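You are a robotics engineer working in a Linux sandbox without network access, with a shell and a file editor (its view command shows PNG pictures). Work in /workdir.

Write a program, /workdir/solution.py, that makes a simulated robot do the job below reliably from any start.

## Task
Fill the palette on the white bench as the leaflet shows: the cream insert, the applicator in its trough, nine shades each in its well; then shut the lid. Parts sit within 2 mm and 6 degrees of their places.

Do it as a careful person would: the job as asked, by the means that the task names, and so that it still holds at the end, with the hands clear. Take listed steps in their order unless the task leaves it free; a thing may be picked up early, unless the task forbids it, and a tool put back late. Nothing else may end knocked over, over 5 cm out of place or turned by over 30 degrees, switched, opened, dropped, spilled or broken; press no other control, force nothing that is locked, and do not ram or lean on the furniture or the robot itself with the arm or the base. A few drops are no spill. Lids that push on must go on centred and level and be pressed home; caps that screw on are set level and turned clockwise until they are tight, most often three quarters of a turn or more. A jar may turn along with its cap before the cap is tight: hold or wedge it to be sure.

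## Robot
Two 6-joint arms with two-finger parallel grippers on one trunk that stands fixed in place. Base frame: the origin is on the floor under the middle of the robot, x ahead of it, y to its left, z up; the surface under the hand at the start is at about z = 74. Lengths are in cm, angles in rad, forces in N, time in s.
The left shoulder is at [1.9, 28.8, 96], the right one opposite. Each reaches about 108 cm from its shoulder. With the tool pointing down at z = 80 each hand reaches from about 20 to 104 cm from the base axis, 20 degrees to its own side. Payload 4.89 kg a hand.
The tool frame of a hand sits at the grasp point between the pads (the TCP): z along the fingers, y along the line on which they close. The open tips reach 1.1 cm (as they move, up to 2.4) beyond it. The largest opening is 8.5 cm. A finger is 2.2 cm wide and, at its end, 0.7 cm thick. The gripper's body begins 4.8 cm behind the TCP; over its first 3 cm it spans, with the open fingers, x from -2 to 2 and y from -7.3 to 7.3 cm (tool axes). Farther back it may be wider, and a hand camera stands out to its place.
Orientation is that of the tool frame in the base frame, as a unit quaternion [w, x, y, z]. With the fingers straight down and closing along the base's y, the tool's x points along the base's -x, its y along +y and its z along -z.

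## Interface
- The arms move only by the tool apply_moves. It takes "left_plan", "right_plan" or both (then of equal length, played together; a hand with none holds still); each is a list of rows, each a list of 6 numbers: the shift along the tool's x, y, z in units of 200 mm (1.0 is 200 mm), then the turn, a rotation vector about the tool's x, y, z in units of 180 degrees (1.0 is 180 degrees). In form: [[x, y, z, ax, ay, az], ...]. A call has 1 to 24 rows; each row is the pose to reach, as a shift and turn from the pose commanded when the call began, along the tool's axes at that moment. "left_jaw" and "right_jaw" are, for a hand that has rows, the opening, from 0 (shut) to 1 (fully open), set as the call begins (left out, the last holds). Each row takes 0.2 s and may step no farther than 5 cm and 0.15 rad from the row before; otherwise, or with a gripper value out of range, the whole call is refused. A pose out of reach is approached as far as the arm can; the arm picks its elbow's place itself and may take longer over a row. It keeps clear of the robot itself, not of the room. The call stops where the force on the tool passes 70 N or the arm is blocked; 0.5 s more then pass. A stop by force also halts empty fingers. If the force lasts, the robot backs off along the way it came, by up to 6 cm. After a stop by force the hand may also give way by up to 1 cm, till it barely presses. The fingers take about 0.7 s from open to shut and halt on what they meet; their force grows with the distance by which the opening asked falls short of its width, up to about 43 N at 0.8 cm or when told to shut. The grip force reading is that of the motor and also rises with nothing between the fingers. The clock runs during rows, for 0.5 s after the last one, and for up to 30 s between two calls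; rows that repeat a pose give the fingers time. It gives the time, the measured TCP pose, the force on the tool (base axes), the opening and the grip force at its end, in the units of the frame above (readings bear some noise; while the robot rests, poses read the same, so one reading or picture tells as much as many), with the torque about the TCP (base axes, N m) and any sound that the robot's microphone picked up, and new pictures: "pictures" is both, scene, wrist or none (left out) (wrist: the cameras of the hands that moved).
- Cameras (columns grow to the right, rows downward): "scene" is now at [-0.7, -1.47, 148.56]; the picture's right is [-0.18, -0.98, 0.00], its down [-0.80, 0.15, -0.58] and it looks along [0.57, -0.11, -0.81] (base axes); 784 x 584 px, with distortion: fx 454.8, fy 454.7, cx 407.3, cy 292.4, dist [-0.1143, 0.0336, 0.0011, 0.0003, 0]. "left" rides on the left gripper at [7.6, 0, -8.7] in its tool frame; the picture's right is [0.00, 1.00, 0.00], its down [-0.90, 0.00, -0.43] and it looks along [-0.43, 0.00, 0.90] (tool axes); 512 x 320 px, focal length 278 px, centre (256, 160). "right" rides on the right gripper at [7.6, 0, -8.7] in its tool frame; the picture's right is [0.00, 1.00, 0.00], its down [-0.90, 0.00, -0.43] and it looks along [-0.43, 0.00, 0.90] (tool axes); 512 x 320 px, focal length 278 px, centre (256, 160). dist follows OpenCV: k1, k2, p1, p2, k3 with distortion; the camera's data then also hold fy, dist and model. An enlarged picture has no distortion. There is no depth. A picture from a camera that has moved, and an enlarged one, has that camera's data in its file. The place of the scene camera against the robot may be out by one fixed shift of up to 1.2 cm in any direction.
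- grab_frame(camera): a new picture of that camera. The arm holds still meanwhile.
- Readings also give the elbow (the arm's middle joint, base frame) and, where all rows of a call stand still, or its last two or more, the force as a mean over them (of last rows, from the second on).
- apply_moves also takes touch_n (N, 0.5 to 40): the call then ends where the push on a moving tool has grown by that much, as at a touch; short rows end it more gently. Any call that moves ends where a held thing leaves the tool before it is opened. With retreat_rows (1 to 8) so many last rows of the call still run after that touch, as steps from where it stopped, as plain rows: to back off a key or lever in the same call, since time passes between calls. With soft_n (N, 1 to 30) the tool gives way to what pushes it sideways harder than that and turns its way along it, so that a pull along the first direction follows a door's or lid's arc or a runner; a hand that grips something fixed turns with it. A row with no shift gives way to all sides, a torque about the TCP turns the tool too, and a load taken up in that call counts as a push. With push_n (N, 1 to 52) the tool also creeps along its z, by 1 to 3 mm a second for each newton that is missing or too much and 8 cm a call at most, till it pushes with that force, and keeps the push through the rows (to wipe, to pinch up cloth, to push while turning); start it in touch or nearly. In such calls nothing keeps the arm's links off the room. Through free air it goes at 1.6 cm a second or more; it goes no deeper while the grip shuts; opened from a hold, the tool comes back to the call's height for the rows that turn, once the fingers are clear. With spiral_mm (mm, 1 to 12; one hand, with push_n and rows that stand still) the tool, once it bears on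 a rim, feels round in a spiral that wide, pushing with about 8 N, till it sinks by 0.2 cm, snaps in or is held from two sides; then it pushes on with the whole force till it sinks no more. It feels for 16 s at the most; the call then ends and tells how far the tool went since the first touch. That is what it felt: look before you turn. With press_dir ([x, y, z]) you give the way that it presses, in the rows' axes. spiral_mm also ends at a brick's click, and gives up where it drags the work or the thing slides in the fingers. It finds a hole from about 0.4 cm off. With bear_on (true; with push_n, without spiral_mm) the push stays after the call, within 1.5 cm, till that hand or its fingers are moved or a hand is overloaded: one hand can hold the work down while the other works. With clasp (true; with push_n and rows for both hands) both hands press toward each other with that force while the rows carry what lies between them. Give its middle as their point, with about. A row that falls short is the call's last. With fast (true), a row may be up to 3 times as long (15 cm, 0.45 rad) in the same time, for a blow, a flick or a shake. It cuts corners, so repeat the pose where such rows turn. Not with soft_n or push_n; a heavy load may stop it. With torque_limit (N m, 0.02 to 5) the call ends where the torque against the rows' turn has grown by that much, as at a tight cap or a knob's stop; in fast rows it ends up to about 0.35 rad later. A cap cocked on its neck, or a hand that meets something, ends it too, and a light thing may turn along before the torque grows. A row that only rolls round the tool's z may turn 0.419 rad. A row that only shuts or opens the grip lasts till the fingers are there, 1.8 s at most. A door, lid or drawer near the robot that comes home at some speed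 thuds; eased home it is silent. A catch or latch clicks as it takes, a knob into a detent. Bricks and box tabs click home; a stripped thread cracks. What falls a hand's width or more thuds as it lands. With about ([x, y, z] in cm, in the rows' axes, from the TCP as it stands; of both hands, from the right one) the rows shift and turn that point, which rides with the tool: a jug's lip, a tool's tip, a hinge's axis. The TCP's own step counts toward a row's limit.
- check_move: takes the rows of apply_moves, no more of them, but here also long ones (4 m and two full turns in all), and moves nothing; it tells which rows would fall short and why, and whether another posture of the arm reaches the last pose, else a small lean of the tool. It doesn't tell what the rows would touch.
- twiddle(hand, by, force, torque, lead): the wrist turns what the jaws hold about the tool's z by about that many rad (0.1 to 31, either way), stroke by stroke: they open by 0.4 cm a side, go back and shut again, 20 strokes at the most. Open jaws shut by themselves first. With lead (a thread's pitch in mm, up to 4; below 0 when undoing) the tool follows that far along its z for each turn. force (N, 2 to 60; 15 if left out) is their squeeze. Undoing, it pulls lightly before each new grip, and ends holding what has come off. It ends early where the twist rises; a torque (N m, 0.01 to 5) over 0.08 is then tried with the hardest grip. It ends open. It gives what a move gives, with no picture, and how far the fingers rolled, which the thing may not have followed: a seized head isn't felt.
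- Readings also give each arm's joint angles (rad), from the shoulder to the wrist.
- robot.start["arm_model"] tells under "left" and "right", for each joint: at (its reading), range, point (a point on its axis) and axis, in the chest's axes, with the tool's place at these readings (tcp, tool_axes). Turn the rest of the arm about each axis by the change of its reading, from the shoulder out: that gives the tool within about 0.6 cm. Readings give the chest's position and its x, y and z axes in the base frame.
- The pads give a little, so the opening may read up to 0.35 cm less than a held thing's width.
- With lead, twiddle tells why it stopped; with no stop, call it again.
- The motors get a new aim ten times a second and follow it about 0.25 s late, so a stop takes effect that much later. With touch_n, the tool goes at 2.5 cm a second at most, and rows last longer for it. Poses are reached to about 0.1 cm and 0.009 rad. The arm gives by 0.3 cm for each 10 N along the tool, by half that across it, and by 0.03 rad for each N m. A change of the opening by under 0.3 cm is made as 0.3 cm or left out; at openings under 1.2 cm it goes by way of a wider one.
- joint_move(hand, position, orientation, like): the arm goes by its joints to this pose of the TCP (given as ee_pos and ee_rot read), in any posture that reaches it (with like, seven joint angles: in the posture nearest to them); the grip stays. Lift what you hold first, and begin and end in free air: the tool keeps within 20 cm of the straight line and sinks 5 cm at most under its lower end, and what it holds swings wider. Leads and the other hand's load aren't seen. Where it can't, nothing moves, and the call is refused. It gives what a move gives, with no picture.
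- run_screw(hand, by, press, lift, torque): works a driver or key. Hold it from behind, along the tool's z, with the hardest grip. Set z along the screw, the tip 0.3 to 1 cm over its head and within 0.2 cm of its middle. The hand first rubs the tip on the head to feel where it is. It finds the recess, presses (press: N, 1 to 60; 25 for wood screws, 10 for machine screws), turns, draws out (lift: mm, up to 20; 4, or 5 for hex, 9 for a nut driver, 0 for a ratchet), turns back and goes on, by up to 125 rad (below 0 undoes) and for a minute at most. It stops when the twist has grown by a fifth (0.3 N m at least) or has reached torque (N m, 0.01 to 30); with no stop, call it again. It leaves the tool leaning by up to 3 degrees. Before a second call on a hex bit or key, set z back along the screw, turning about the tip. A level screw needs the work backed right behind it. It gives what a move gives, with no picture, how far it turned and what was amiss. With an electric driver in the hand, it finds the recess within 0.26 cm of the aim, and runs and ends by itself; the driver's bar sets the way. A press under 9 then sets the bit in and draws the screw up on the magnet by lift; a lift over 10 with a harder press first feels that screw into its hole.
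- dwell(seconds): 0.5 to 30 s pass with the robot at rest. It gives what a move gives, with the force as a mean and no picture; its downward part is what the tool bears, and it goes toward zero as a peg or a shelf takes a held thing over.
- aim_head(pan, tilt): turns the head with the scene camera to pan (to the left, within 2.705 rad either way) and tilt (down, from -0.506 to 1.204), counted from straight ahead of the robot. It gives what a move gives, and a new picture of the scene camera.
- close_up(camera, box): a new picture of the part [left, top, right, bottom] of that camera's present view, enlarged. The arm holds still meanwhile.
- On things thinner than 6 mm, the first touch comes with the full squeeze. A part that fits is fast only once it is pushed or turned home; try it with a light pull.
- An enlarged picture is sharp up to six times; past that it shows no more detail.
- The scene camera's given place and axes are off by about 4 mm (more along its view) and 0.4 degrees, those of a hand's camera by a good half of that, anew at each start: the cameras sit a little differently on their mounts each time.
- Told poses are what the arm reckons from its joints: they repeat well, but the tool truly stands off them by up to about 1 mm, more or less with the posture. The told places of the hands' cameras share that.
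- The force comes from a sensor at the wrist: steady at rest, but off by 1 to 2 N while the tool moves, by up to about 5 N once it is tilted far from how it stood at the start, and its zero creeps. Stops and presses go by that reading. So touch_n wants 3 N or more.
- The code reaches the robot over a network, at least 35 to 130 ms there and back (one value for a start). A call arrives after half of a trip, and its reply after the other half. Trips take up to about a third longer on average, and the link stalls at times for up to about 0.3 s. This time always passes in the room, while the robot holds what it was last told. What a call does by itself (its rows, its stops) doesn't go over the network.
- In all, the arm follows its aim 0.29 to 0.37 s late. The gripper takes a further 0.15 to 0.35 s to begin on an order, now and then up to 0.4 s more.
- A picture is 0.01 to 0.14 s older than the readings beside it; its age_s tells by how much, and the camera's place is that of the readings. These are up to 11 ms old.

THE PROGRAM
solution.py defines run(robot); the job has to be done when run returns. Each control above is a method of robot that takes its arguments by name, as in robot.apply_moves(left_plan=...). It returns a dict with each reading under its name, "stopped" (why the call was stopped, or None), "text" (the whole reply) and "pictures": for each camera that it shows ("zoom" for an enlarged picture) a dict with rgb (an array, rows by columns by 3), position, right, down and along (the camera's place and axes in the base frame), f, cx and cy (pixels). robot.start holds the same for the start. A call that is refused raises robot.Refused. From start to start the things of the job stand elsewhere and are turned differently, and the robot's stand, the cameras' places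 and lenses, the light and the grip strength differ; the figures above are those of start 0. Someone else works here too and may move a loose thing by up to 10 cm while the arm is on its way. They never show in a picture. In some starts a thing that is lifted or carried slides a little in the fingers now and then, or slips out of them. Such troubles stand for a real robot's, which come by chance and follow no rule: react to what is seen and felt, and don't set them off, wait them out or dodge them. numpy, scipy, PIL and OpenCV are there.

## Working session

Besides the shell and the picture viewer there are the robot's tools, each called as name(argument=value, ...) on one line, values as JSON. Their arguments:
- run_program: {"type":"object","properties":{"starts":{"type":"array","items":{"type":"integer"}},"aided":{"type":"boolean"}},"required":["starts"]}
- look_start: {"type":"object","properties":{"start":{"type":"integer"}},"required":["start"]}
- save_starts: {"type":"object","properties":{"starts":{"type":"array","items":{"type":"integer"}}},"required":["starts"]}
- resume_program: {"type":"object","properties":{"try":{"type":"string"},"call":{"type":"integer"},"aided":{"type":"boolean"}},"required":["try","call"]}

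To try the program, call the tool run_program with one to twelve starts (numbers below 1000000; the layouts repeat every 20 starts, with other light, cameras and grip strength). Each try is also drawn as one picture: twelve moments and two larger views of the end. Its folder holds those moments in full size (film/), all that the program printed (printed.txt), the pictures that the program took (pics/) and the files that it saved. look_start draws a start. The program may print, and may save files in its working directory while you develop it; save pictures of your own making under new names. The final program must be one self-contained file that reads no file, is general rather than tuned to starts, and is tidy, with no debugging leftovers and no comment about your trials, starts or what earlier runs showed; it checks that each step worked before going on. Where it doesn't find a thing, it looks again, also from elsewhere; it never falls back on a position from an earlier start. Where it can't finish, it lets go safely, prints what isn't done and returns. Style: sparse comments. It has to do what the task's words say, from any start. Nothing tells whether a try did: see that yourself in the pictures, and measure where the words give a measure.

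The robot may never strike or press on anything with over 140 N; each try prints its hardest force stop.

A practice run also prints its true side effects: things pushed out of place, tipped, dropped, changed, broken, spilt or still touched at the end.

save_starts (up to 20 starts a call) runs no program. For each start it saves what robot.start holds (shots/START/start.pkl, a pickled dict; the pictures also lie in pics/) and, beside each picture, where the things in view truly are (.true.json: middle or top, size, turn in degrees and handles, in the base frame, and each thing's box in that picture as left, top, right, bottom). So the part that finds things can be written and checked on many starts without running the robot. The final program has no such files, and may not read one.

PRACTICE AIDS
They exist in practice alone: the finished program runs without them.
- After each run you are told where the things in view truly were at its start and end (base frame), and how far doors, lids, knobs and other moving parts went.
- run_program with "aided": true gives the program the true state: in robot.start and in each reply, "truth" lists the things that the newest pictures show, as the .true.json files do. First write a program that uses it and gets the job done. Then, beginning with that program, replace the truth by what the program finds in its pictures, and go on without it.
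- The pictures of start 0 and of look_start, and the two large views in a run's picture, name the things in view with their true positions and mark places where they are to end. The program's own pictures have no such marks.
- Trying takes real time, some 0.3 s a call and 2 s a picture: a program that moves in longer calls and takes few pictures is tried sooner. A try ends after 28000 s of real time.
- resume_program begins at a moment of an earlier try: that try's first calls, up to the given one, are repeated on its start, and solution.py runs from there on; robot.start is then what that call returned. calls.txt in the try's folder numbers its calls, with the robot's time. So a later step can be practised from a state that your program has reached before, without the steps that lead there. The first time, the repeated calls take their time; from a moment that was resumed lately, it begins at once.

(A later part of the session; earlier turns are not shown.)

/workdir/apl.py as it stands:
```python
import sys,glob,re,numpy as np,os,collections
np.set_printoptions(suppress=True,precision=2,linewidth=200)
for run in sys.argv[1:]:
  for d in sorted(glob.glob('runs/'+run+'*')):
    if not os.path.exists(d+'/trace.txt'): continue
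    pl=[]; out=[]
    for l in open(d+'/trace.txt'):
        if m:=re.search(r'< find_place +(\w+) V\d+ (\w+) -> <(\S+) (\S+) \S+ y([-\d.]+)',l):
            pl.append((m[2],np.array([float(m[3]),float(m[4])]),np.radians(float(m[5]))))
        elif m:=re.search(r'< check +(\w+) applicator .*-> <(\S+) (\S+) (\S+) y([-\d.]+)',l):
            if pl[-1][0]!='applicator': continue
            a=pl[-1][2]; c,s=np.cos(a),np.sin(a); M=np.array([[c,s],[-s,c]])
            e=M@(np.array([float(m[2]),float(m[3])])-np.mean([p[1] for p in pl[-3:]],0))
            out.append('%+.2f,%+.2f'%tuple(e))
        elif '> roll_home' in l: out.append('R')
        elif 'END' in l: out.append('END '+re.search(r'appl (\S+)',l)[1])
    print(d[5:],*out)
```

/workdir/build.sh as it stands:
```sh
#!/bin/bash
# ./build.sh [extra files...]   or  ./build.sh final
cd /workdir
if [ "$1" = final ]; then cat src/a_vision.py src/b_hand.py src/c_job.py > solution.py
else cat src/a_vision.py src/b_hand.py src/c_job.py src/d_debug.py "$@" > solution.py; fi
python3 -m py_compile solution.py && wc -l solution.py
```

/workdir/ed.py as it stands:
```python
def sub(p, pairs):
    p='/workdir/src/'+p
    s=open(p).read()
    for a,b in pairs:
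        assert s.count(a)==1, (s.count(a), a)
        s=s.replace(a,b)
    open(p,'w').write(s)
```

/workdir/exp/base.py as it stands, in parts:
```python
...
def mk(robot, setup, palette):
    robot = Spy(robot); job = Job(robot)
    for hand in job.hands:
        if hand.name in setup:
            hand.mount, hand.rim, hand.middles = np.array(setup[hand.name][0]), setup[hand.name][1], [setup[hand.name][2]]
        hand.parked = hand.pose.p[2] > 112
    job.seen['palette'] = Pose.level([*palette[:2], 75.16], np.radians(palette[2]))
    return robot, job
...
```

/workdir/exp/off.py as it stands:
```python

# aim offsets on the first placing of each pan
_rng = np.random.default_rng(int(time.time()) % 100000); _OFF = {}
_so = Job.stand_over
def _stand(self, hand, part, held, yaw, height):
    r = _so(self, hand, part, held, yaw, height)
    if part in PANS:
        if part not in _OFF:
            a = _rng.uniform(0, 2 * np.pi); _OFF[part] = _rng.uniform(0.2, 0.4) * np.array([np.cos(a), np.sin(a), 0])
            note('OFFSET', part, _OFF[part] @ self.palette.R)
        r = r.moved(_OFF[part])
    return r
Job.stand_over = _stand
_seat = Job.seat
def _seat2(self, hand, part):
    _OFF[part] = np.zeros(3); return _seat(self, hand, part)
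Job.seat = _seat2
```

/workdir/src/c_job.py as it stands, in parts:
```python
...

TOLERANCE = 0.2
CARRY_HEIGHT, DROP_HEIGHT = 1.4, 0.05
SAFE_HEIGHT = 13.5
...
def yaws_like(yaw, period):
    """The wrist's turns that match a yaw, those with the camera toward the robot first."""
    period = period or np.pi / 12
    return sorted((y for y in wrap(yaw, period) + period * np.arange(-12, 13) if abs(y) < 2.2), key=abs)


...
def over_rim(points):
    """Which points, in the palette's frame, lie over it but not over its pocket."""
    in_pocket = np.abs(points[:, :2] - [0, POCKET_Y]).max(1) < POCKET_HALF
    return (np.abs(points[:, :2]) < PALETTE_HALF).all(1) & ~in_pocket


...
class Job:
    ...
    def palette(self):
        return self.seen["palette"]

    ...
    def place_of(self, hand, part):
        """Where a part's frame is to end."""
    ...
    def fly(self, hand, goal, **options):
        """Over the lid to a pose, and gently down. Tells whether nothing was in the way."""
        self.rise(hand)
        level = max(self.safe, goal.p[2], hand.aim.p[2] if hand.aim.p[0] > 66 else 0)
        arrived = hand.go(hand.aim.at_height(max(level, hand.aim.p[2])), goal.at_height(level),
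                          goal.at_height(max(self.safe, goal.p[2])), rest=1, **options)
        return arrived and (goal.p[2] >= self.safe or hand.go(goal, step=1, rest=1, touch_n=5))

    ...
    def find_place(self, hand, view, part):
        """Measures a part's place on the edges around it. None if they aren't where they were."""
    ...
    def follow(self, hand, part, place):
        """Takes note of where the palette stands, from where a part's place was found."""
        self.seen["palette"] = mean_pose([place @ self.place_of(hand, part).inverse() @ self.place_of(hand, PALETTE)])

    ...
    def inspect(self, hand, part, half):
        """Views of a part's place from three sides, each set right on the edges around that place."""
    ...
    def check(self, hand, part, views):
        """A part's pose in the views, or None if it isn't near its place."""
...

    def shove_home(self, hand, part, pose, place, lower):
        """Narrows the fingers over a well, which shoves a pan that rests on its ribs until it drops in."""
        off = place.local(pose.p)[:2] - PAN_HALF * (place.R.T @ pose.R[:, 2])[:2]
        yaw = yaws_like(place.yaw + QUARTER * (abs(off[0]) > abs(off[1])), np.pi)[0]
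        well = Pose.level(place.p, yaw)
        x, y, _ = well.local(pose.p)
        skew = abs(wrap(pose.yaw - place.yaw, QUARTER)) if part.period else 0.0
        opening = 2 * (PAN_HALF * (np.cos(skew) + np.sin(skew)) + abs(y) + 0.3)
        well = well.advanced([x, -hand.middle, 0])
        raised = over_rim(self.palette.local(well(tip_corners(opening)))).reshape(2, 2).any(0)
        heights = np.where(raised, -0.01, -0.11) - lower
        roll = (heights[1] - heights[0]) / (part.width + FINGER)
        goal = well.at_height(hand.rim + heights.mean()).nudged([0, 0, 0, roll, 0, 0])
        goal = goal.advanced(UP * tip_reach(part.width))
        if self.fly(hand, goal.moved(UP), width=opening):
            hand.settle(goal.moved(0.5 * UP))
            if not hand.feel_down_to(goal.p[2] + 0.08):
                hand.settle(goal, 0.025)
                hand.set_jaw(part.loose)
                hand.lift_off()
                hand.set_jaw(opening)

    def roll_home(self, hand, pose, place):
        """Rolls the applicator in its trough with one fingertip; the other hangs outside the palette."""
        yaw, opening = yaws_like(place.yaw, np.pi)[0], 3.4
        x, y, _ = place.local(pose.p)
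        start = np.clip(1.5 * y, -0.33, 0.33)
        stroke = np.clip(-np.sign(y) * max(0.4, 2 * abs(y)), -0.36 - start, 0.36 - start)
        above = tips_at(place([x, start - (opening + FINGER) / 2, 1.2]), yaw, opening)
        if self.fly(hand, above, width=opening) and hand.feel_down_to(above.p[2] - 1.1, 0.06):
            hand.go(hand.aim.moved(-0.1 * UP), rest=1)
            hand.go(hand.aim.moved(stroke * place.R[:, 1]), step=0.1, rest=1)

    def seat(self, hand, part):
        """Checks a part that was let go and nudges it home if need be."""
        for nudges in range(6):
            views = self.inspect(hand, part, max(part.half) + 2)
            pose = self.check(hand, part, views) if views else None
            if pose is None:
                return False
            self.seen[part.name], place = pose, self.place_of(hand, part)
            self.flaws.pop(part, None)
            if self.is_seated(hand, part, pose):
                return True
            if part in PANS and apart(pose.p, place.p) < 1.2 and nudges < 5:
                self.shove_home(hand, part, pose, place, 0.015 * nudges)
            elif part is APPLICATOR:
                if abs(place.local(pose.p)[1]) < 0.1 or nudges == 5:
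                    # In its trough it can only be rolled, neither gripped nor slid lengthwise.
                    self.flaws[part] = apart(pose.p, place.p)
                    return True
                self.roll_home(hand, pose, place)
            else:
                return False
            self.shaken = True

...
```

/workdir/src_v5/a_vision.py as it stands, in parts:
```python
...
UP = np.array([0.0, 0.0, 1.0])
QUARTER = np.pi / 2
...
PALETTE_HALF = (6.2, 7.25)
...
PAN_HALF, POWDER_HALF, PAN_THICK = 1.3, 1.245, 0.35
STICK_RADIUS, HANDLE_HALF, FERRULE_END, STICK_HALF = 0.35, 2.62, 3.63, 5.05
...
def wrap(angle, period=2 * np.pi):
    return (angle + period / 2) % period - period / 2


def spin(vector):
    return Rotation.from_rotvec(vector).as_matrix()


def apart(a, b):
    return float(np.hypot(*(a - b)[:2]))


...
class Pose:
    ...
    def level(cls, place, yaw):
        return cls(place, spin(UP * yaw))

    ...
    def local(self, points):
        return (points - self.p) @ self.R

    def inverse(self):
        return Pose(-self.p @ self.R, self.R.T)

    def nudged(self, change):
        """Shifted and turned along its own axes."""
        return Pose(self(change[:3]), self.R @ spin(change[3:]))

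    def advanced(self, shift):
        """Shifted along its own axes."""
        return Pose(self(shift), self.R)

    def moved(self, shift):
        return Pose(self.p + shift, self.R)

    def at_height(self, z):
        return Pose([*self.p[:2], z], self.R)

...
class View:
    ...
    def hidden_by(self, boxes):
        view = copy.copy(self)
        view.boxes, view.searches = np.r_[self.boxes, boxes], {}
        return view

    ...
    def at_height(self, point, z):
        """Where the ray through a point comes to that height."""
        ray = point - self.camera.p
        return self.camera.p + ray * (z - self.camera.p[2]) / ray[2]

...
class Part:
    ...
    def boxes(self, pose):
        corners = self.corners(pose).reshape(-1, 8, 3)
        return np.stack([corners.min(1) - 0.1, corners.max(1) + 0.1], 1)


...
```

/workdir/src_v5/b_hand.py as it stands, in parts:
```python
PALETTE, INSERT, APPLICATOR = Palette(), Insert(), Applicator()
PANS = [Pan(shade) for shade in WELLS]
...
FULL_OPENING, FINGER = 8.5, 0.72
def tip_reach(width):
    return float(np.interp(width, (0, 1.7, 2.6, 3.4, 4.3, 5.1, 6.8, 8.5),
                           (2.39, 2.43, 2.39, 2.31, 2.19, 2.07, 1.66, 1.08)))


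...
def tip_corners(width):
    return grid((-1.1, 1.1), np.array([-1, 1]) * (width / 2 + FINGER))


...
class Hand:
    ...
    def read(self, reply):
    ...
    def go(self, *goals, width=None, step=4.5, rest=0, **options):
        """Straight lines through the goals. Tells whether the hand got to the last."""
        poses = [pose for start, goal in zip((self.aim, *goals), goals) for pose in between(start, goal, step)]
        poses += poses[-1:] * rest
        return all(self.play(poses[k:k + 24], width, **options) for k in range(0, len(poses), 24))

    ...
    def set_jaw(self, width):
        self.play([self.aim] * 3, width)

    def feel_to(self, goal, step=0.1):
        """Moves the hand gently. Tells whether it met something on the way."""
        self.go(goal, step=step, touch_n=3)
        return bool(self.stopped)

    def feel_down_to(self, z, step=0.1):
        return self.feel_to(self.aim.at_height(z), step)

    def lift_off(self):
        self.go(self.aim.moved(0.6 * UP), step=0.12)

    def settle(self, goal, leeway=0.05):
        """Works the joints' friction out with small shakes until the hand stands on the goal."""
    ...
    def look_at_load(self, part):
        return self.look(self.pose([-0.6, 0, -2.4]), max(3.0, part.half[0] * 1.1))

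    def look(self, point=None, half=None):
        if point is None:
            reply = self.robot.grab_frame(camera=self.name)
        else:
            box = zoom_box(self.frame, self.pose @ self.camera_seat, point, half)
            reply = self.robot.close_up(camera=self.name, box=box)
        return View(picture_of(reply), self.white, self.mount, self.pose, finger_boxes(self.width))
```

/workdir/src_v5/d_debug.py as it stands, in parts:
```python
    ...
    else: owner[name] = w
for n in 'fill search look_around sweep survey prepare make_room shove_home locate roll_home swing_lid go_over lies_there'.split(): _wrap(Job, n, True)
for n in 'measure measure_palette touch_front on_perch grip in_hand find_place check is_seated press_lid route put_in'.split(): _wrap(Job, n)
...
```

```bash
cd /workdir && cat > exp/e9.py <<'EOF'
SET = dict(right=([-0.145, 0.212, 0.043, 0.002, 0, 0.003], 75.17, 0.0), left=([-0.314, 0.213, 0.012, 0.004, 0.006, 0.003], 75.18, -0.08))
def experiment(robot):
    robot, job = mk(robot, SET, (52.3, 2.2, -162.5))
    hand = job.hands[1]; part = APPLICATOR
    def meas():
        views = job.inspect(hand, part, 7); pose = job.check(hand, part, views); place = job.place_of(hand, part)
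        print('err', place.local(pose.p).round(2), 'yaw %.1f' % np.degrees(wrap(pose.yaw - place.yaw, np.pi)), 'pal', job.palette.p.round(2), '%.1f' % np.degrees(job.palette.yaw))
        return pose, place
    for press, dx, steps in [(0.1, 0.3, 2), (0.2, 0.4, 2), (0.1, -0.4, 1), (0.2, -0.4, 2)]:
        pose, place = meas()
        yaw, opening, gap, lean = yaws_like(place.yaw + QUARTER, np.pi)[0], 4.8, 0.25, 0.3
        x, y, _ = place.local(pose.p)
        middle = place([np.sign(dx) * (PALETTE_HALF[0] + gap - opening / 2), y, STICK_RADIUS + 0.85])
        out = np.sign(spin(UP * yaw)[:, 0] @ -place.R[:, 1])
        above = Pose.level(middle, yaw).nudged([0, 0, 0, 0, out * lean, 0]).advanced([-out * 0.65, -hand.middle, tip_reach(opening)])
        job.fly(hand, above, width=opening); hand.settle(above); f00 = hand.force; t = hand.feel_down_to(above.p[2] - 1.3, 0.06)
        p0 = hand.pose.p; f0 = hand.force
        hand.go(hand.aim.moved(-press * UP), rest=2); f1 = hand.force; p1 = hand.pose.p
        hand.look()
        fs = []
        for w in np.linspace(opening, opening - gap - abs(dx), steps + 1)[1:]:
            hand.set_jaw(w); fs.append((hand.width, hand.grip, (np.subtract(hand.force, f00) @ place.R).round(1)))
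        print((press, dx), t, 'down %.2f' % (above.p[2] - p1[2]), *[(np.subtract(f, f00) @ place.R).round(1) for f in (f0, f1)], fs, 'moved', ((hand.pose.p - p1) @ place.R).round(2))
        hand.lift_off()
    meas()
EOF
./build.sh exp/base.py exp/e9.py
```

```text
1610 solution.py
```

resume_program(try="039_start116", call=842, aided=false)

```text
start 116: the program ran to its end; ended at 1714 s after 93 calls; force stops 0; side effects: none; picture: runs/041_start116/film.png
truly, at the start (base frame, cm): papaya palette middle [52.6, 2.5, 74.6], turned -166.0 degrees; nine well insert middle [60.0, -27.8, 75.4], turned -83.0 degrees; square ivory matte pan middle [48.9, 40.9, 75.5], turned -100.0 degrees; round peach metallic pan middle [50.7, -28.9, 75.5], turned -83.0 degrees; square lemon shimmer pan middle [43.9, -22.9, 75.5], turned -83.0 degrees; square pink metallic pan middle [52.6, 26.5, 75.5], turned -100.0 degrees; round coral red matte pan middle [47.8, 34.2, 75.5], turned -100.0 degrees; square marigold satin pan middle [45.5, -36.4, 75.5], turned -83.0 degrees; square lilac matte pan middle [54.9, 39.9, 75.5], turned -100.0 degrees; round berry glitter pan middle [49.9, -22.2, 75.5], turned -83.0 degrees; round cocoa satin pan middle [46.7, 27.5, 75.5], turned -100.0 degrees; sponge applicator middle [63.3, 31.6, 75.6], turned 170.0 degrees; left eyeshadow tray middle [57.3, 32.6, 74.8], turned -100.0 degrees; square fern shimmer pan middle [53.7, 33.2, 75.5], turned -100.0 degrees; square lagoon matte pan middle [51.5, -35.7, 75.5], turned -83.0 degrees; right eyeshadow tray middle [54.2, -28.5, 74.6], turned -83.0 degrees
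truly, at the end (base frame, cm): papaya palette middle [52.5, 1.9, 74.6], turned -163.0 degrees; nine well insert middle [52.8, 0.9, 74.9], turned 17.0 degrees; square ivory matte pan middle [57.1, -1.3, 74.9], turned 17.0 degrees; round peach metallic pan middle [53.9, -2.3, 74.9], turned -69.0 degrees; square lemon shimmer pan middle [50.6, -3.3, 74.9], turned -73.0 degrees; square pink metallic pan middle [56.1, 2.0, 74.9], turned -73.0 degrees; round coral red matte pan middle [52.9, 1.0, 74.9], turned -88.0 degrees; square marigold satin pan middle [49.6, -0.1, 74.9], turned -73.0 degrees; square lilac matte pan middle [55.1, 5.2, 74.9], turned -73.0 degrees; round berry glitter pan middle [51.8, 4.1, 74.9], turned -143.0 degrees; round cocoa satin pan middle [48.5, 3.2, 74.9], turned -83.0 degrees; sponge applicator middle [51.2, 7.5, 74.7], turned 105.0 degrees; papaya palette lid middle [56.3, -10.4, 79.7], turned to 140.0 degrees (shut 0.0, open 140.0); square fern shimmer pan middle [53.8, 33.2, 75.5], turned -100.0 degrees; left eyeshadow tray middle [57.4, 32.6, 74.8], turned -100.0 degrees; right eyeshadow tray middle [54.2, -28.5, 74.6], turned -83.0 degrees
truly, parts that move: papaya palette lid turns from 0 (shut) to 140 (open) degrees: 140 at the start, 140 to 140 on the way, 140 at the end
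err [-0.28 -0.01  0.03] yaw -2.2 pal [52.29  2.19 75.16] -162.5
(0.1, 0.3) True down 0.78 [-0.3  0.1  1. ] [0.1 0.2 2.9] [(4.52, 2.1, array([-0.4,  0. ,  3.4])), (4.32, 2.4, array([ 0.9, -1.2,  3.6]))] moved [0.03 0.02 0.07]
err [-0.16  0.01  0.03] yaw -2.1 pal [52.35  2.18 75.17] -162.7
(0.2, 0.4) True down 0.83 [ 0.  -0.2  0. ] [ 0.5 -1.1  3.5] [(4.56, 3.4, array([ 0.5, -0.7,  5.2])), (4.25, 3.6, array([ 0.4, -0.2,  4.6]))] moved [-0.02  0.02  0.08]
err [-0.02  0.04  0.03] yaw -2.1 pal [52.46  2.15 75.16] -163.3
(0.1, -0.4) True down 0.81 [ 0.2 -0.3  0.8] [ 0.  -0.6  2.8] [(4.15, 0.9, array([ 0.3, -1.1,  3.9]))] moved [ 0.01 -0.06  0.08]
err [-0.11  0.09  0.02] yaw -2.2 pal [52.5   2.03 75.17] -162.9
(0.2, -0.4) True down 0.83 [-0.3  0.6  0.8] [ 0.2 -0.1  4. ] [(4.52, 1.7, array([ 2.1, -0.6,  5.7])), (4.22, 2.7, array([ 0.1, -1.1,  5.3]))] moved [-0.04 -0.04  0.08]
err [-0.37 -0.01  0.03] yaw -2.4 pal [52.54  1.91 75.16] -163.0
```

```bash
cd /workdir && cat > t.py <<'EOF'
from ed import sub
import re
s=open('src/c_job.py').read()
a=s.index("    def shove_home"); b=s.index("    def roll_home")
s=s[:a]+'''    def stand_to_shove(self, hand, part, yaw, shift, opening):
        """The hand's pose over a well with each fingertip as low as what lies under it allows."""
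        well = Pose.level(self.place_of(hand, part).p, yaw).advanced(shift)
        on_rim = over_rim(self.palette.local(well(tip_corners(opening)))).reshape(2, 2).any(0)
        heights = np.where(on_rim, 0.0, -0.1)
        roll = (heights[1] - heights[0]) / (part.width + FINGER)
        tips = well.at_height(hand.rim + heights.mean()).nudged([0, 0, 0, roll, 0, 0])
        return tips.advanced(UP * tip_reach(part.width))

    def shove_home(self, hand, part, pose, place, lower):
        """Narrows the fingers over a well, which shoves a pan that rests on its ribs until it drops in."""
        raised = pose.p - place.p - PAN_HALF * pose.R[:, 2]
        across, along, _ = np.abs(raised @ place.R)
        yaw = yaws_like(place.yaw + QUARTER * (across > along), np.pi)[0]
        x, y, _ = Pose.level(place.p, yaw).local(pose.p)
        skew = abs(wrap(pose.yaw - place.yaw, QUARTER)) if part.period else 0.0
        opening = 2 * (PAN_HALF * (np.cos(skew) + np.sin(skew)) + abs(y) + 0.3)
        shift = [x, -hand.middle - 0.06 * np.sign(raised @ spin(UP * yaw)[:, 1]), 0]
        if not self.fly(hand, self.stand_to_shove(hand, part, yaw, shift, opening).moved(0.7 * UP), width=opening):
            return
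        view = hand.look_at_load(part).hidden_by(part.boxes(hand.pose.inverse() @ pose))
        if place := self.find_place(hand, view, part):
            self.follow(hand, part, place)
        goal = self.stand_to_shove(hand, part, yaw, shift, opening).moved(-lower * UP)
        hand.settle(goal.moved(0.5 * UP))
        if not hand.feel_down_to(goal.p[2] + 0.08):
            hand.settle(goal, 0.025)
            hand.ease_jaw(opening, part.loose)
            hand.lift_off()
            hand.set_jaw(opening)

    def slide_home(self, hand, pose, place):
        """Slides the applicator along its trough by closing the fingers, one on it and one at the palette's side."""
        yaw, opening, gap = yaws_like(place.yaw + QUARTER, np.pi)[0], 4.8, 0.25
        x, y, _ = place.local(pose.p)
        tips = Pose.level(place([-np.sign(x) * (PALETTE_HALF[0] + gap - opening / 2), y, 1.2]), yaw)
        # Only the corner of a leaning finger gets into the trough.
        front = np.sign(tips.R[:, 0] @ -place.R[:, 1])
        above = tips.nudged([0, 0, 0, 0, 0.3 * front, 0]).advanced([-0.65 * front, -hand.middle, tip_reach(opening)])
        if self.fly(hand, above, width=opening):
            hand.settle(above)
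            if hand.feel_down_to(above.p[2] - 1.3, 0.06):
                hand.go(hand.aim.moved(-0.2 * UP), rest=2)
                hand.ease_jaw(opening, opening - gap - abs(x) - 0.17)

'''+s[b:]
open('src/c_job.py','w').write(s)
sub('c_job.py',[("""            if part in PANS and apart(pose.p, place.p) < 1.2 and nudges < 5:
                self.shove_home(hand, part, pose, place, 0.015 * nudges)
            elif part is APPLICATOR:
                if abs(place.local(pose.p)[1]) < 0.1 or nudges == 5:
                    # In its trough it can only be rolled, neither gripped nor slid lengthwise.
                    self.flaws[part] = apart(pose.p, place.p)
                    return True
                self.roll_home(hand, pose, place)
            else:
                return False
""","""            x, y, _ = np.abs(place.local(pose.p))
            if part is APPLICATOR and nudges == NUDGES:
                # In its trough it can't be gripped again.
                self.flaws[part] = np.hypot(x, y)
                return True
            if part is APPLICATOR:
                (self.roll_home if y > min(x, 0.12) else self.slide_home)(hand, pose, place)
            elif part in PANS and np.hypot(x, y) < 1.2 and nudges < NUDGES:
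                self.shove_home(hand, part, pose, place, 0.012 * nudges)
            else:
                return False
"""),("for nudges in range(6):","for nudges in range(NUDGES + 1):"),("TOLERANCE = 0.2\n","TOLERANCE, NUDGES = 0.2, 6\n")])
sub('b_hand.py',[("""    def feel_to(self""","""    def ease_jaw(self, start, end):
        \"\"\"Moves the fingers in their least steps, as a long stroke would jolt what they touch.\"\"\"
        for width in np.linspace(start, end, max(1, int(abs(end - start) / 0.31)) + 1)[1:]:
            self.set_jaw(width)

    def feel_to(self""")])
sub('d_debug.py',[("roll_home swing_lid","roll_home slide_home swing_lid")])
EOF
python3 t.py; grep -n "roll_home" sm.py apl.py; ./build.sh exp/off.py
```

```text
apl.py:15:        elif '> roll_home' in l: out.append('R')
1607 solution.py
```

```bash
cd /workdir && grep -n "roll\|shove" sm.py; sed -i "s/        elif '> roll_home' in l: out.append('R')/&\n        elif '> slide_home' in l: out.append('L')/" apl.py; cat sm.py | head -40
```

```text
11:        elif '> shove' in l: out.append('P')
12:        elif '> roll' in l: out.append('R')
"""summary of tries: sm.py 014"""
import sys,glob,re,os
for d in sorted(glob.glob('runs/'+sys.argv[1]+'*'),key=lambda s:int(s.split('start')[-1])):
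    if not os.path.exists(d+'/trace.txt'): continue
    out=[];cur=''
    for l in open(d+'/trace.txt'):
        c=l[1:l.index(']')] if l.startswith('[') else '?'
        if m:=re.search(r'> fill\s+(\w+)',l): out.append(' '+m[1][:4]+':')
        elif ' END ' in l or 'BEFORE LID' in l and 0: out.append('\n      '+l.split(']',1)[1].strip())
        elif m:=re.search(r'DROP \w+ \S+ at \[.* (\S+) *\] tilt (\S+) pal \[ *(\S+) +(\S+) *\]',l): out.append('<z%s t%s %s,%s @%s>'%(m[1],m[2],m[3],m[4],c))
        elif '> shove' in l: out.append('P')
        elif '> roll' in l: out.append('R')
        elif '> make_room' in l: out.append('D')
        elif '> search' in l: out.append('S')
        elif '> look_around' in l: out.append('A')
        elif '> sweep' in l: out.append('W')
        elif '> lies_there' in l: out.append('l')
        elif '> go_over' in l: out.append(' OVER:')
        elif '> swing' in l: out.append(' LID:')
        elif '< grip' in l: out.append('g' if 'None' not in l else 'G!')
        elif '< is_seated' in l: out.append('+' if 'True' in l else '-')
        elif '< check' in l and 'None' in l: out.append('?')
        elif '< press_lid' in l: out.append('+' if 'True' in l else '-')
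        elif '< find_place' in l and 'None' in l: out.append('f')
        elif '< touch_front' in l and 'None' in l and ' 0.00 ' in l: out.append('t')
        elif 'left the tool' in l: out.append('[LOST@%s]'%c)
        elif '!!' in l: out.append('{%s@%s}'%(l.split('!!')[1].strip()[:38],c))
        elif m:=re.search(r'in_hand.*<(\S+) \S+ (\S+) y\S+ t(\S+)> -> <(\S+) \S+ (\S+) y\S+ t(\S+)>',l):
            if abs(float(m[2])-float(m[5]))>0.08: out.append('(z%+.2f@%s)'%(float(m[5])-float(m[2]),c))
    print(d[5:],''.join(out))
```

run_program(starts=[100,104,106,116,117,118], aided=true)

```text
start 100: the program ran to its end; ended at 1411 s after 804 calls; force stops 0; side effects: none; picture: runs/042_start100/film.png
truly, at the start (base frame, cm): papaya palette middle [48.0, -8.4, 74.6], turned -127.0 degrees; nine well insert middle [59.8, -35.2, 75.4], turned -90.0 degrees; square ivory matte pan middle [42.1, 27.3, 75.5], turned -85.0 degrees; round peach metallic pan middle [50.4, -35.1, 75.5], turned -90.0 degrees; square lemon shimmer pan middle [44.5, -28.3, 75.5], turned -90.0 degrees; square pink metallic pan middle [49.2, 14.2, 75.5], turned -85.0 degrees; round coral red matte pan middle [42.7, 20.5, 75.5], turned -85.0 degrees; square marigold satin pan middle [44.4, -41.9, 75.5], turned -90.0 degrees; square lilac matte pan middle [48.1, 27.8, 75.5], turned -85.0 degrees; round berry glitter pan middle [50.5, -28.3, 75.5], turned -90.0 degrees; round cocoa satin pan middle [43.2, 13.8, 75.5], turned -85.0 degrees; sponge applicator middle [58.3, 21.8, 75.6], turned -175.0 degrees; square fern shimmer pan middle [48.7, 21.0, 75.5], turned -85.0 degrees; left eyeshadow tray middle [52.2, 21.3, 74.8], turned -85.0 degrees; square lagoon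 matte pan middle [50.4, -41.9, 75.5], turned -90.0 degrees; papaya palette lid middle [58.4, -16.1, 79.7], turned to 140.0 degrees (shut 0.0, open 140.0)
truly, at the end (base frame, cm): papaya palette middle [47.8, -8.4, 74.6], turned -127.0 degrees; nine well insert middle [48.7, -9.0, 74.9], turned 143.0 degrees; square ivory matte pan middle [53.4, -8.3, 74.9], turned -127.0 degrees; round peach metallic pan middle [51.5, -11.1, 74.9], turned -126.0 degrees; square lemon shimmer pan middle [49.4, -13.7, 74.9], turned -127.0 degrees; square pink metallic pan middle [50.7, -6.2, 74.9], turned -127.0 degrees; round coral red matte pan middle [48.6, -9.0, 74.9], turned -125.0 degrees; square marigold satin pan middle [46.7, -11.7, 74.9], turned -126.0 degrees; square lilac matte pan middle [48.0, -4.2, 74.9], turned -36.0 degrees; round berry glitter pan middle [45.9, -7.0, 74.9], turned -125.0 degrees; round cocoa satin pan middle [44.0, -9.8, 74.9], turned -122.0 degrees; sponge applicator middle [43.2, -5.0, 74.7], turned -36.0 degrees; square lagoon matte pan middle [50.4, -41.9, 75.5], turned -90.0 degrees; right eyeshadow tray middle [54.0, -35.2, 74.6], turned -90.0 degrees; round cobalt metallic pan middle [44.4, -35.1, 75.5], turned -90.0 degrees
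truly, parts that move: papaya palette lid turns from 0 (shut) to 140 (open) degrees: 140 at the start, -0 to 140 on the way, -0 at the end

start 104: the program ran to its end; ended at 1440 s after 830 calls; force stops 0; side effects: none; picture: runs/042_start104/film.png
truly, at the start (base frame, cm): papaya palette middle [47.7, -8.8, 74.6], turned -90.0 degrees; nine well insert middle [62.4, -33.0, 75.4], turned -81.0 degrees; square ivory matte pan middle [43.3, 24.1, 75.5], turned -79.0 degrees; round peach metallic pan middle [53.1, -34.5, 75.5], turned -81.0 degrees; square lemon shimmer pan middle [46.1, -28.8, 75.5], turned -81.0 degrees; square pink metallic pan middle [51.8, 11.9, 75.5], turned -79.0 degrees; round coral red matte pan middle [44.6, 17.5, 75.5], turned -79.0 degrees; square marigold satin pan middle [48.3, -42.2, 75.5], turned -81.0 degrees; square lilac matte pan middle [49.2, 25.3, 75.5], turned -79.0 degrees; round berry glitter pan middle [52.0, -27.8, 75.5], turned -81.0 degrees; round cocoa satin pan middle [45.9, 10.8, 75.5], turned -79.0 degrees; sponge applicator middle [60.0, 20.5, 75.6], turned -169.0 degrees; papaya palette lid middle [60.6, -8.9, 79.7], turned to 140.0 degrees (shut 0.0, open 140.0); left eyeshadow tray middle [54.0, 19.3, 74.8], turned -79.0 degrees; square fern shimmer pan middle [50.5, 18.6, 75.5], turned -79.0 degrees; square lagoon matte pan middle [54.2, -41.2, 75.5], turned -81.0 degrees
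truly, at the end (base frame, cm): papaya palette middle [48.3, -8.9, 74.6], turned -91.0 degrees; nine well insert middle [49.3, -8.9, 74.9], turned -1.0 degrees; square ivory matte pan middle [52.7, -5.5, 74.9], turned -92.0 degrees; round peach metallic pan middle [52.7, -8.9, 74.9], turned -83.0 degrees; square lemon shimmer pan middle [52.8, -12.4, 74.9], turned -91.0 degrees; square pink metallic pan middle [49.3, -5.4, 74.9], turned -91.0 degrees; round coral red matte pan middle [49.4, -8.8, 74.9], turned -77.0 degrees; square marigold satin pan middle [49.2, -12.3, 74.9], turned -90.0 degrees; square lilac matte pan middle [46.0, -5.4, 74.9], turned -91.0 degrees; round berry glitter pan middle [45.9, -8.9, 74.9], turned -81.0 degrees; round cocoa satin pan middle [45.9, -12.2, 74.9], turned -80.0 degrees; sponge applicator middle [42.4, -8.7, 74.7], turned 179.0 degrees; square lagoon matte pan middle [54.2, -41.2, 75.5], turned -81.0 degrees; round cobalt metallic pan middle [47.2, -35.5, 75.5], turned -81.0 degrees; right eyeshadow tray middle [56.7, -33.9, 74.6], turned -81.0 degrees
truly, parts that move: papaya palette lid turns from 0 (shut) to 140 (open) degrees: 140 at the start, -0 to 140 on the way, -0 at the end

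start 106: the program ran to its end; ended at 1567 s after 885 calls; force stops 0; side effects: none; picture: runs/042_start106/film.png
truly, at the start (base frame, cm): papaya palette middle [50.5, -3.1, 74.6], turned -86.0 degrees; nine well insert middle [54.8, -32.5, 75.4], turned -85.0 degrees; square ivory matte pan middle [39.5, 29.2, 75.5], turned -89.0 degrees; round peach metallic pan middle [45.4, -33.3, 75.5], turned -85.0 degrees; square lemon shimmer pan middle [38.8, -27.1, 75.5], turned -85.0 degrees; square pink metallic pan middle [45.7, 15.7, 75.5], turned -89.0 degrees; round coral red matte pan middle [39.6, 22.4, 75.5], turned -89.0 degrees; square marigold satin pan middle [40.0, -40.6, 75.5], turned -85.0 degrees; square lilac matte pan middle [45.5, 29.3, 75.5], turned -89.0 degrees; round berry glitter pan middle [44.8, -26.6, 75.5], turned -85.0 degrees; round cocoa satin pan middle [39.7, 15.6, 75.5], turned -89.0 degrees; sponge applicator middle [55.3, 22.6, 75.6], turned -179.0 degrees; papaya palette lid middle [63.4, -2.2, 79.7], turned to 140.0 degrees (shut 0.0, open 140.0); square fern shimmer pan middle [45.6, 22.5, 75.5], turned -89.0 degrees; left eyeshadow tray middle [49.2, 22.5, 74.8], turned -89.0 degrees; square lagoon matte pan middle [46.0, -40.1, 75.5], turned -85.0 degrees
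truly, at the end (base frame, cm): papaya palette middle [50.9, -2.3, 74.6], turned -85.0 degrees; nine well insert middle [51.9, -2.2, 74.9], turned 6.0 degrees; square ivory matte pan middle [54.9, 1.6, 74.9], turned -84.0 degrees; round peach metallic pan middle [55.3, -2.0, 74.9], turned -85.0 degrees; square lemon shimmer pan middle [55.7, -5.2, 74.9], turned -85.0 degrees; square pink metallic pan middle [51.5, 1.2, 74.9], turned -84.0 degrees; round coral red matte pan middle [52.0, -2.1, 74.9], turned -86.0 degrees; square marigold satin pan middle [52.3, -5.5, 74.9], turned -84.0 degrees; square lilac matte pan middle [48.1, 0.9, 74.9], turned -84.0 degrees; round berry glitter pan middle [48.6, -2.6, 74.9], turned 94.0 degrees; round cocoa satin pan middle [39.8, 15.6, 75.5], turned -89.0 degrees; sponge applicator middle [44.2, -2.5, 75.5], turned 164.0 degrees; square lagoon matte pan middle [46.0, -40.1, 75.5], turned -85.0 degrees; right eyeshadow tray middle [49.0, -33.0, 74.6], turned -85.0 degrees; round cobalt metallic pan middle [39.4, -33.9, 75.5], turned -85.0 degrees
truly, parts that move: papaya palette lid turns from 0 (shut) to 140 (open) degrees: 140 at the start, 140 to 140 on the way, 140 at the end
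Stopped: the berry is nowhere to be seen. Not done: berry, cocoa, lid.

start 116: the program ran to its end; ended at 1759 s after 978 calls; force stops 0; side effects: none; picture: runs/042_start116/film.png
truly, at the start (base frame, cm): papaya palette middle [52.6, 2.5, 74.6], turned -166.0 degrees; nine well insert middle [60.0, -27.8, 75.4], turned -83.0 degrees; square ivory matte pan middle [48.9, 40.9, 75.5], turned -100.0 degrees; round peach metallic pan middle [50.7, -28.9, 75.5], turned -83.0 degrees; square lemon shimmer pan middle [43.9, -22.9, 75.5], turned -83.0 degrees; square pink metallic pan middle [52.6, 26.5, 75.5], turned -100.0 degrees; round coral red matte pan middle [47.8, 34.2, 75.5], turned -100.0 degrees; square marigold satin pan middle [45.5, -36.4, 75.5], turned -83.0 degrees; square lilac matte pan middle [54.9, 39.9, 75.5], turned -100.0 degrees; round berry glitter pan middle [49.9, -22.2, 75.5], turned -83.0 degrees; round cocoa satin pan middle [46.7, 27.5, 75.5], turned -100.0 degrees; sponge applicator middle [63.3, 31.6, 75.6], turned 170.0 degrees; left eyeshadow tray middle [57.3, 32.6, 74.8], turned -100.0 degrees; square fern shimmer pan middle [53.7, 33.2, 75.5], turned -100.0 degrees; square lagoon matte pan middle [51.5, -35.7, 75.5], turned -83.0 degrees; right eyeshadow tray middle [54.2, -28.5, 74.6], turned -83.0 degrees
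truly, at the end (base frame, cm): papaya palette middle [53.0, 2.3, 74.6], turned -168.0 degrees; nine well insert middle [53.3, 1.3, 74.9], turned 12.0 degrees; square ivory matte pan middle [57.3, -1.3, 74.9], turned -168.0 degrees; round peach metallic pan middle [53.9, -2.0, 74.9], turned -78.0 degrees; square lemon shimmer pan middle [50.5, -2.7, 74.9], turned -78.0 degrees; square pink metallic pan middle [56.6, 2.0, 74.9], turned -78.0 degrees; round coral red matte pan middle [53.2, 1.4, 74.9], turned -98.0 degrees; square marigold satin pan middle [50.0, 0.6, 74.9], turned -79.0 degrees; square lilac matte pan middle [55.9, 5.3, 74.9], turned -78.0 degrees; round berry glitter pan middle [52.6, 4.7, 74.9], turned -151.0 degrees; round cocoa satin pan middle [49.3, 4.0, 74.9], turned -89.0 degrees; sponge applicator middle [51.9, 7.9, 74.7], turned 97.0 degrees; square lagoon matte pan middle [51.5, -35.7, 75.5], turned -83.0 degrees; square fern shimmer pan middle [53.7, 33.2, 75.5], turned -100.0 degrees; left eyeshadow tray middle [57.3, 32.6, 74.8], turned -100.0 degrees; round cobalt metallic pan middle [44.7, -29.6, 75.5], turned -83.0 degrees
truly, parts that move: papaya palette lid turns from 0 (shut) to 140 (open) degrees: 140 at the start, -0 to 140 on the way, -0 at the end

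start 117: the program ran to its end; ended at 1589 s after 874 calls; force stops 0; side effects: none; picture: runs/042_start117/film.png
truly, at the start (base frame, cm): papaya palette middle [63.6, 1.0, 74.6], turned -173.0 degrees; nine well insert middle [73.3, -28.7, 75.4], turned -88.0 degrees; square ivory matte pan middle [56.3, 36.7, 75.5], turned -102.0 degrees; round peach metallic pan middle [63.9, -29.0, 75.5], turned -88.0 degrees; square lemon shimmer pan middle [57.7, -22.3, 75.5], turned -88.0 degrees; square pink metallic pan middle [59.5, 22.2, 75.5], turned -102.0 degrees; round coral red matte pan middle [55.0, 30.0, 75.5], turned -102.0 degrees; square marigold satin pan middle [58.1, -35.9, 75.5], turned -88.0 degrees; square lilac matte pan middle [62.2, 35.5, 75.5], turned -102.0 degrees; round berry glitter pan middle [63.7, -22.2, 75.5], turned -88.0 degrees; round cocoa satin pan middle [53.6, 23.4, 75.5], turned -102.0 degrees; sponge applicator middle [70.3, 26.9, 75.6], turned 168.0 degrees; round cobalt metallic pan middle [57.9, -29.1, 75.5], turned -88.0 degrees; square lagoon matte pan middle [64.1, -35.7, 75.5], turned -88.0 degrees; square fern shimmer pan middle [60.9, 28.8, 75.5], turned -102.0 degrees; right eyeshadow tray middle [67.5, -28.8, 74.6], turned -88.0 degrees
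truly, at the end (base frame, cm): papaya palette middle [63.8, 0.5, 74.6], turned -174.0 degrees; nine well insert middle [64.0, -0.5, 74.9], turned 6.0 degrees; square ivory matte pan middle [67.7, -3.5, 74.9], turned -173.0 degrees; round peach metallic pan middle [64.3, -3.9, 74.9], turned -83.0 degrees; square lemon shimmer pan middle [61.0, -4.3, 74.9], turned -173.0 degrees; square pink metallic pan middle [67.4, -0.1, 74.9], turned -83.0 degrees; round coral red matte pan middle [64.0, -0.6, 74.9], turned -96.0 degrees; square marigold satin pan middle [60.6, -0.8, 74.9], turned -84.0 degrees; square lilac matte pan middle [67.0, 3.2, 74.9], turned -84.0 degrees; round berry glitter pan middle [63.5, 2.8, 74.9], turned -155.0 degrees; round cocoa satin pan middle [60.3, 2.4, 74.9], turned -93.0 degrees; sponge applicator middle [63.1, 6.3, 74.7], turned 97.0 degrees; square lagoon matte pan middle [64.1, -35.7, 75.5], turned -88.0 degrees; round cobalt metallic pan middle [57.9, -29.1, 75.5], turned -88.0 degrees; square fern shimmer pan middle [60.9, 28.8, 75.5], turned -102.0 degrees; left eyeshadow tray middle [64.5, 28.1, 74.8], turned -102.0 degrees
truly, parts that move: papaya palette lid turns from 0 (shut) to 140 (open) degrees: 140 at the start, -0 to 140 on the way, -0 at the end

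start 118: the program ran to its end; ended at 1444 s after 812 calls; force stops 0; side effects: none; picture: runs/042_start118/film.png
truly, at the start (base frame, cm): papaya palette middle [63.8, -13.1, 74.6], turned -46.0 degrees; nine well insert middle [65.7, -42.2, 75.4], turned -83.0 degrees; square ivory matte pan middle [50.3, 20.6, 75.5], turned -77.0 degrees; round peach metallic pan middle [56.4, -43.3, 75.5], turned -83.0 degrees; square lemon shimmer pan middle [49.6, -37.2, 75.5], turned -83.0 degrees; square pink metallic pan middle [59.1, 8.7, 75.5], turned -77.0 degrees; round coral red matte pan middle [51.8, 14.0, 75.5], turned -77.0 degrees; square marigold satin pan middle [51.2, -50.7, 75.5], turned -83.0 degrees; square lilac matte pan middle [56.1, 22.0, 75.5], turned -77.0 degrees; round berry glitter pan middle [55.6, -36.5, 75.5], turned -83.0 degrees; round cocoa satin pan middle [53.3, 7.4, 75.5], turned -77.0 degrees; sponge applicator middle [67.1, 17.5, 75.6], turned -167.0 degrees; square lagoon matte pan middle [57.1, -50.1, 75.5], turned -83.0 degrees; round cobalt metallic pan middle [50.4, -44.0, 75.5], turned -83.0 degrees; right eyeshadow tray middle [59.9, -42.9, 74.6], turned -83.0 degrees; square fern shimmer pan middle [57.6, 15.3, 75.5], turned -77.0 degrees
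truly, at the end (base frame, cm): papaya palette middle [55.0, -16.6, 74.6], turned -53.0 degrees; nine well insert middle [55.9, -15.9, 74.9], turned 37.0 degrees; square ivory matte pan middle [56.6, -11.1, 74.9], turned -54.0 degrees; round peach metallic pan middle [58.6, -13.8, 74.9], turned -49.0 degrees; square lemon shimmer pan middle [60.6, -16.6, 74.9], turned 35.0 degrees; square pink metallic pan middle [53.7, -13.2, 74.9], turned -53.0 degrees; round coral red matte pan middle [55.9, -15.9, 74.9], turned -38.0 degrees; square marigold satin pan middle [57.9, -18.6, 74.9], turned -54.0 degrees; square lilac matte pan middle [51.1, -15.2, 74.9], turned -54.0 degrees; round berry glitter pan middle [53.2, -17.9, 74.9], turned -53.0 degrees; round cocoa satin pan middle [55.2, -20.7, 74.9], turned -35.0 degrees; sponge applicator middle [50.4, -19.9, 74.7], turned -143.0 degrees; round cobalt metallic pan middle [50.4, -44.0, 75.5], turned -83.0 degrees; square lagoon matte pan middle [57.1, -50.1, 75.5], turned -83.0 degrees; right eyeshadow tray middle [59.9, -42.9, 74.6], turned -83.0 degrees
truly, parts that move: papaya palette lid turns from 0 (shut) to 140 (open) degrees: 140 at the start, -0 to 140 on the way, -0 at the end
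```

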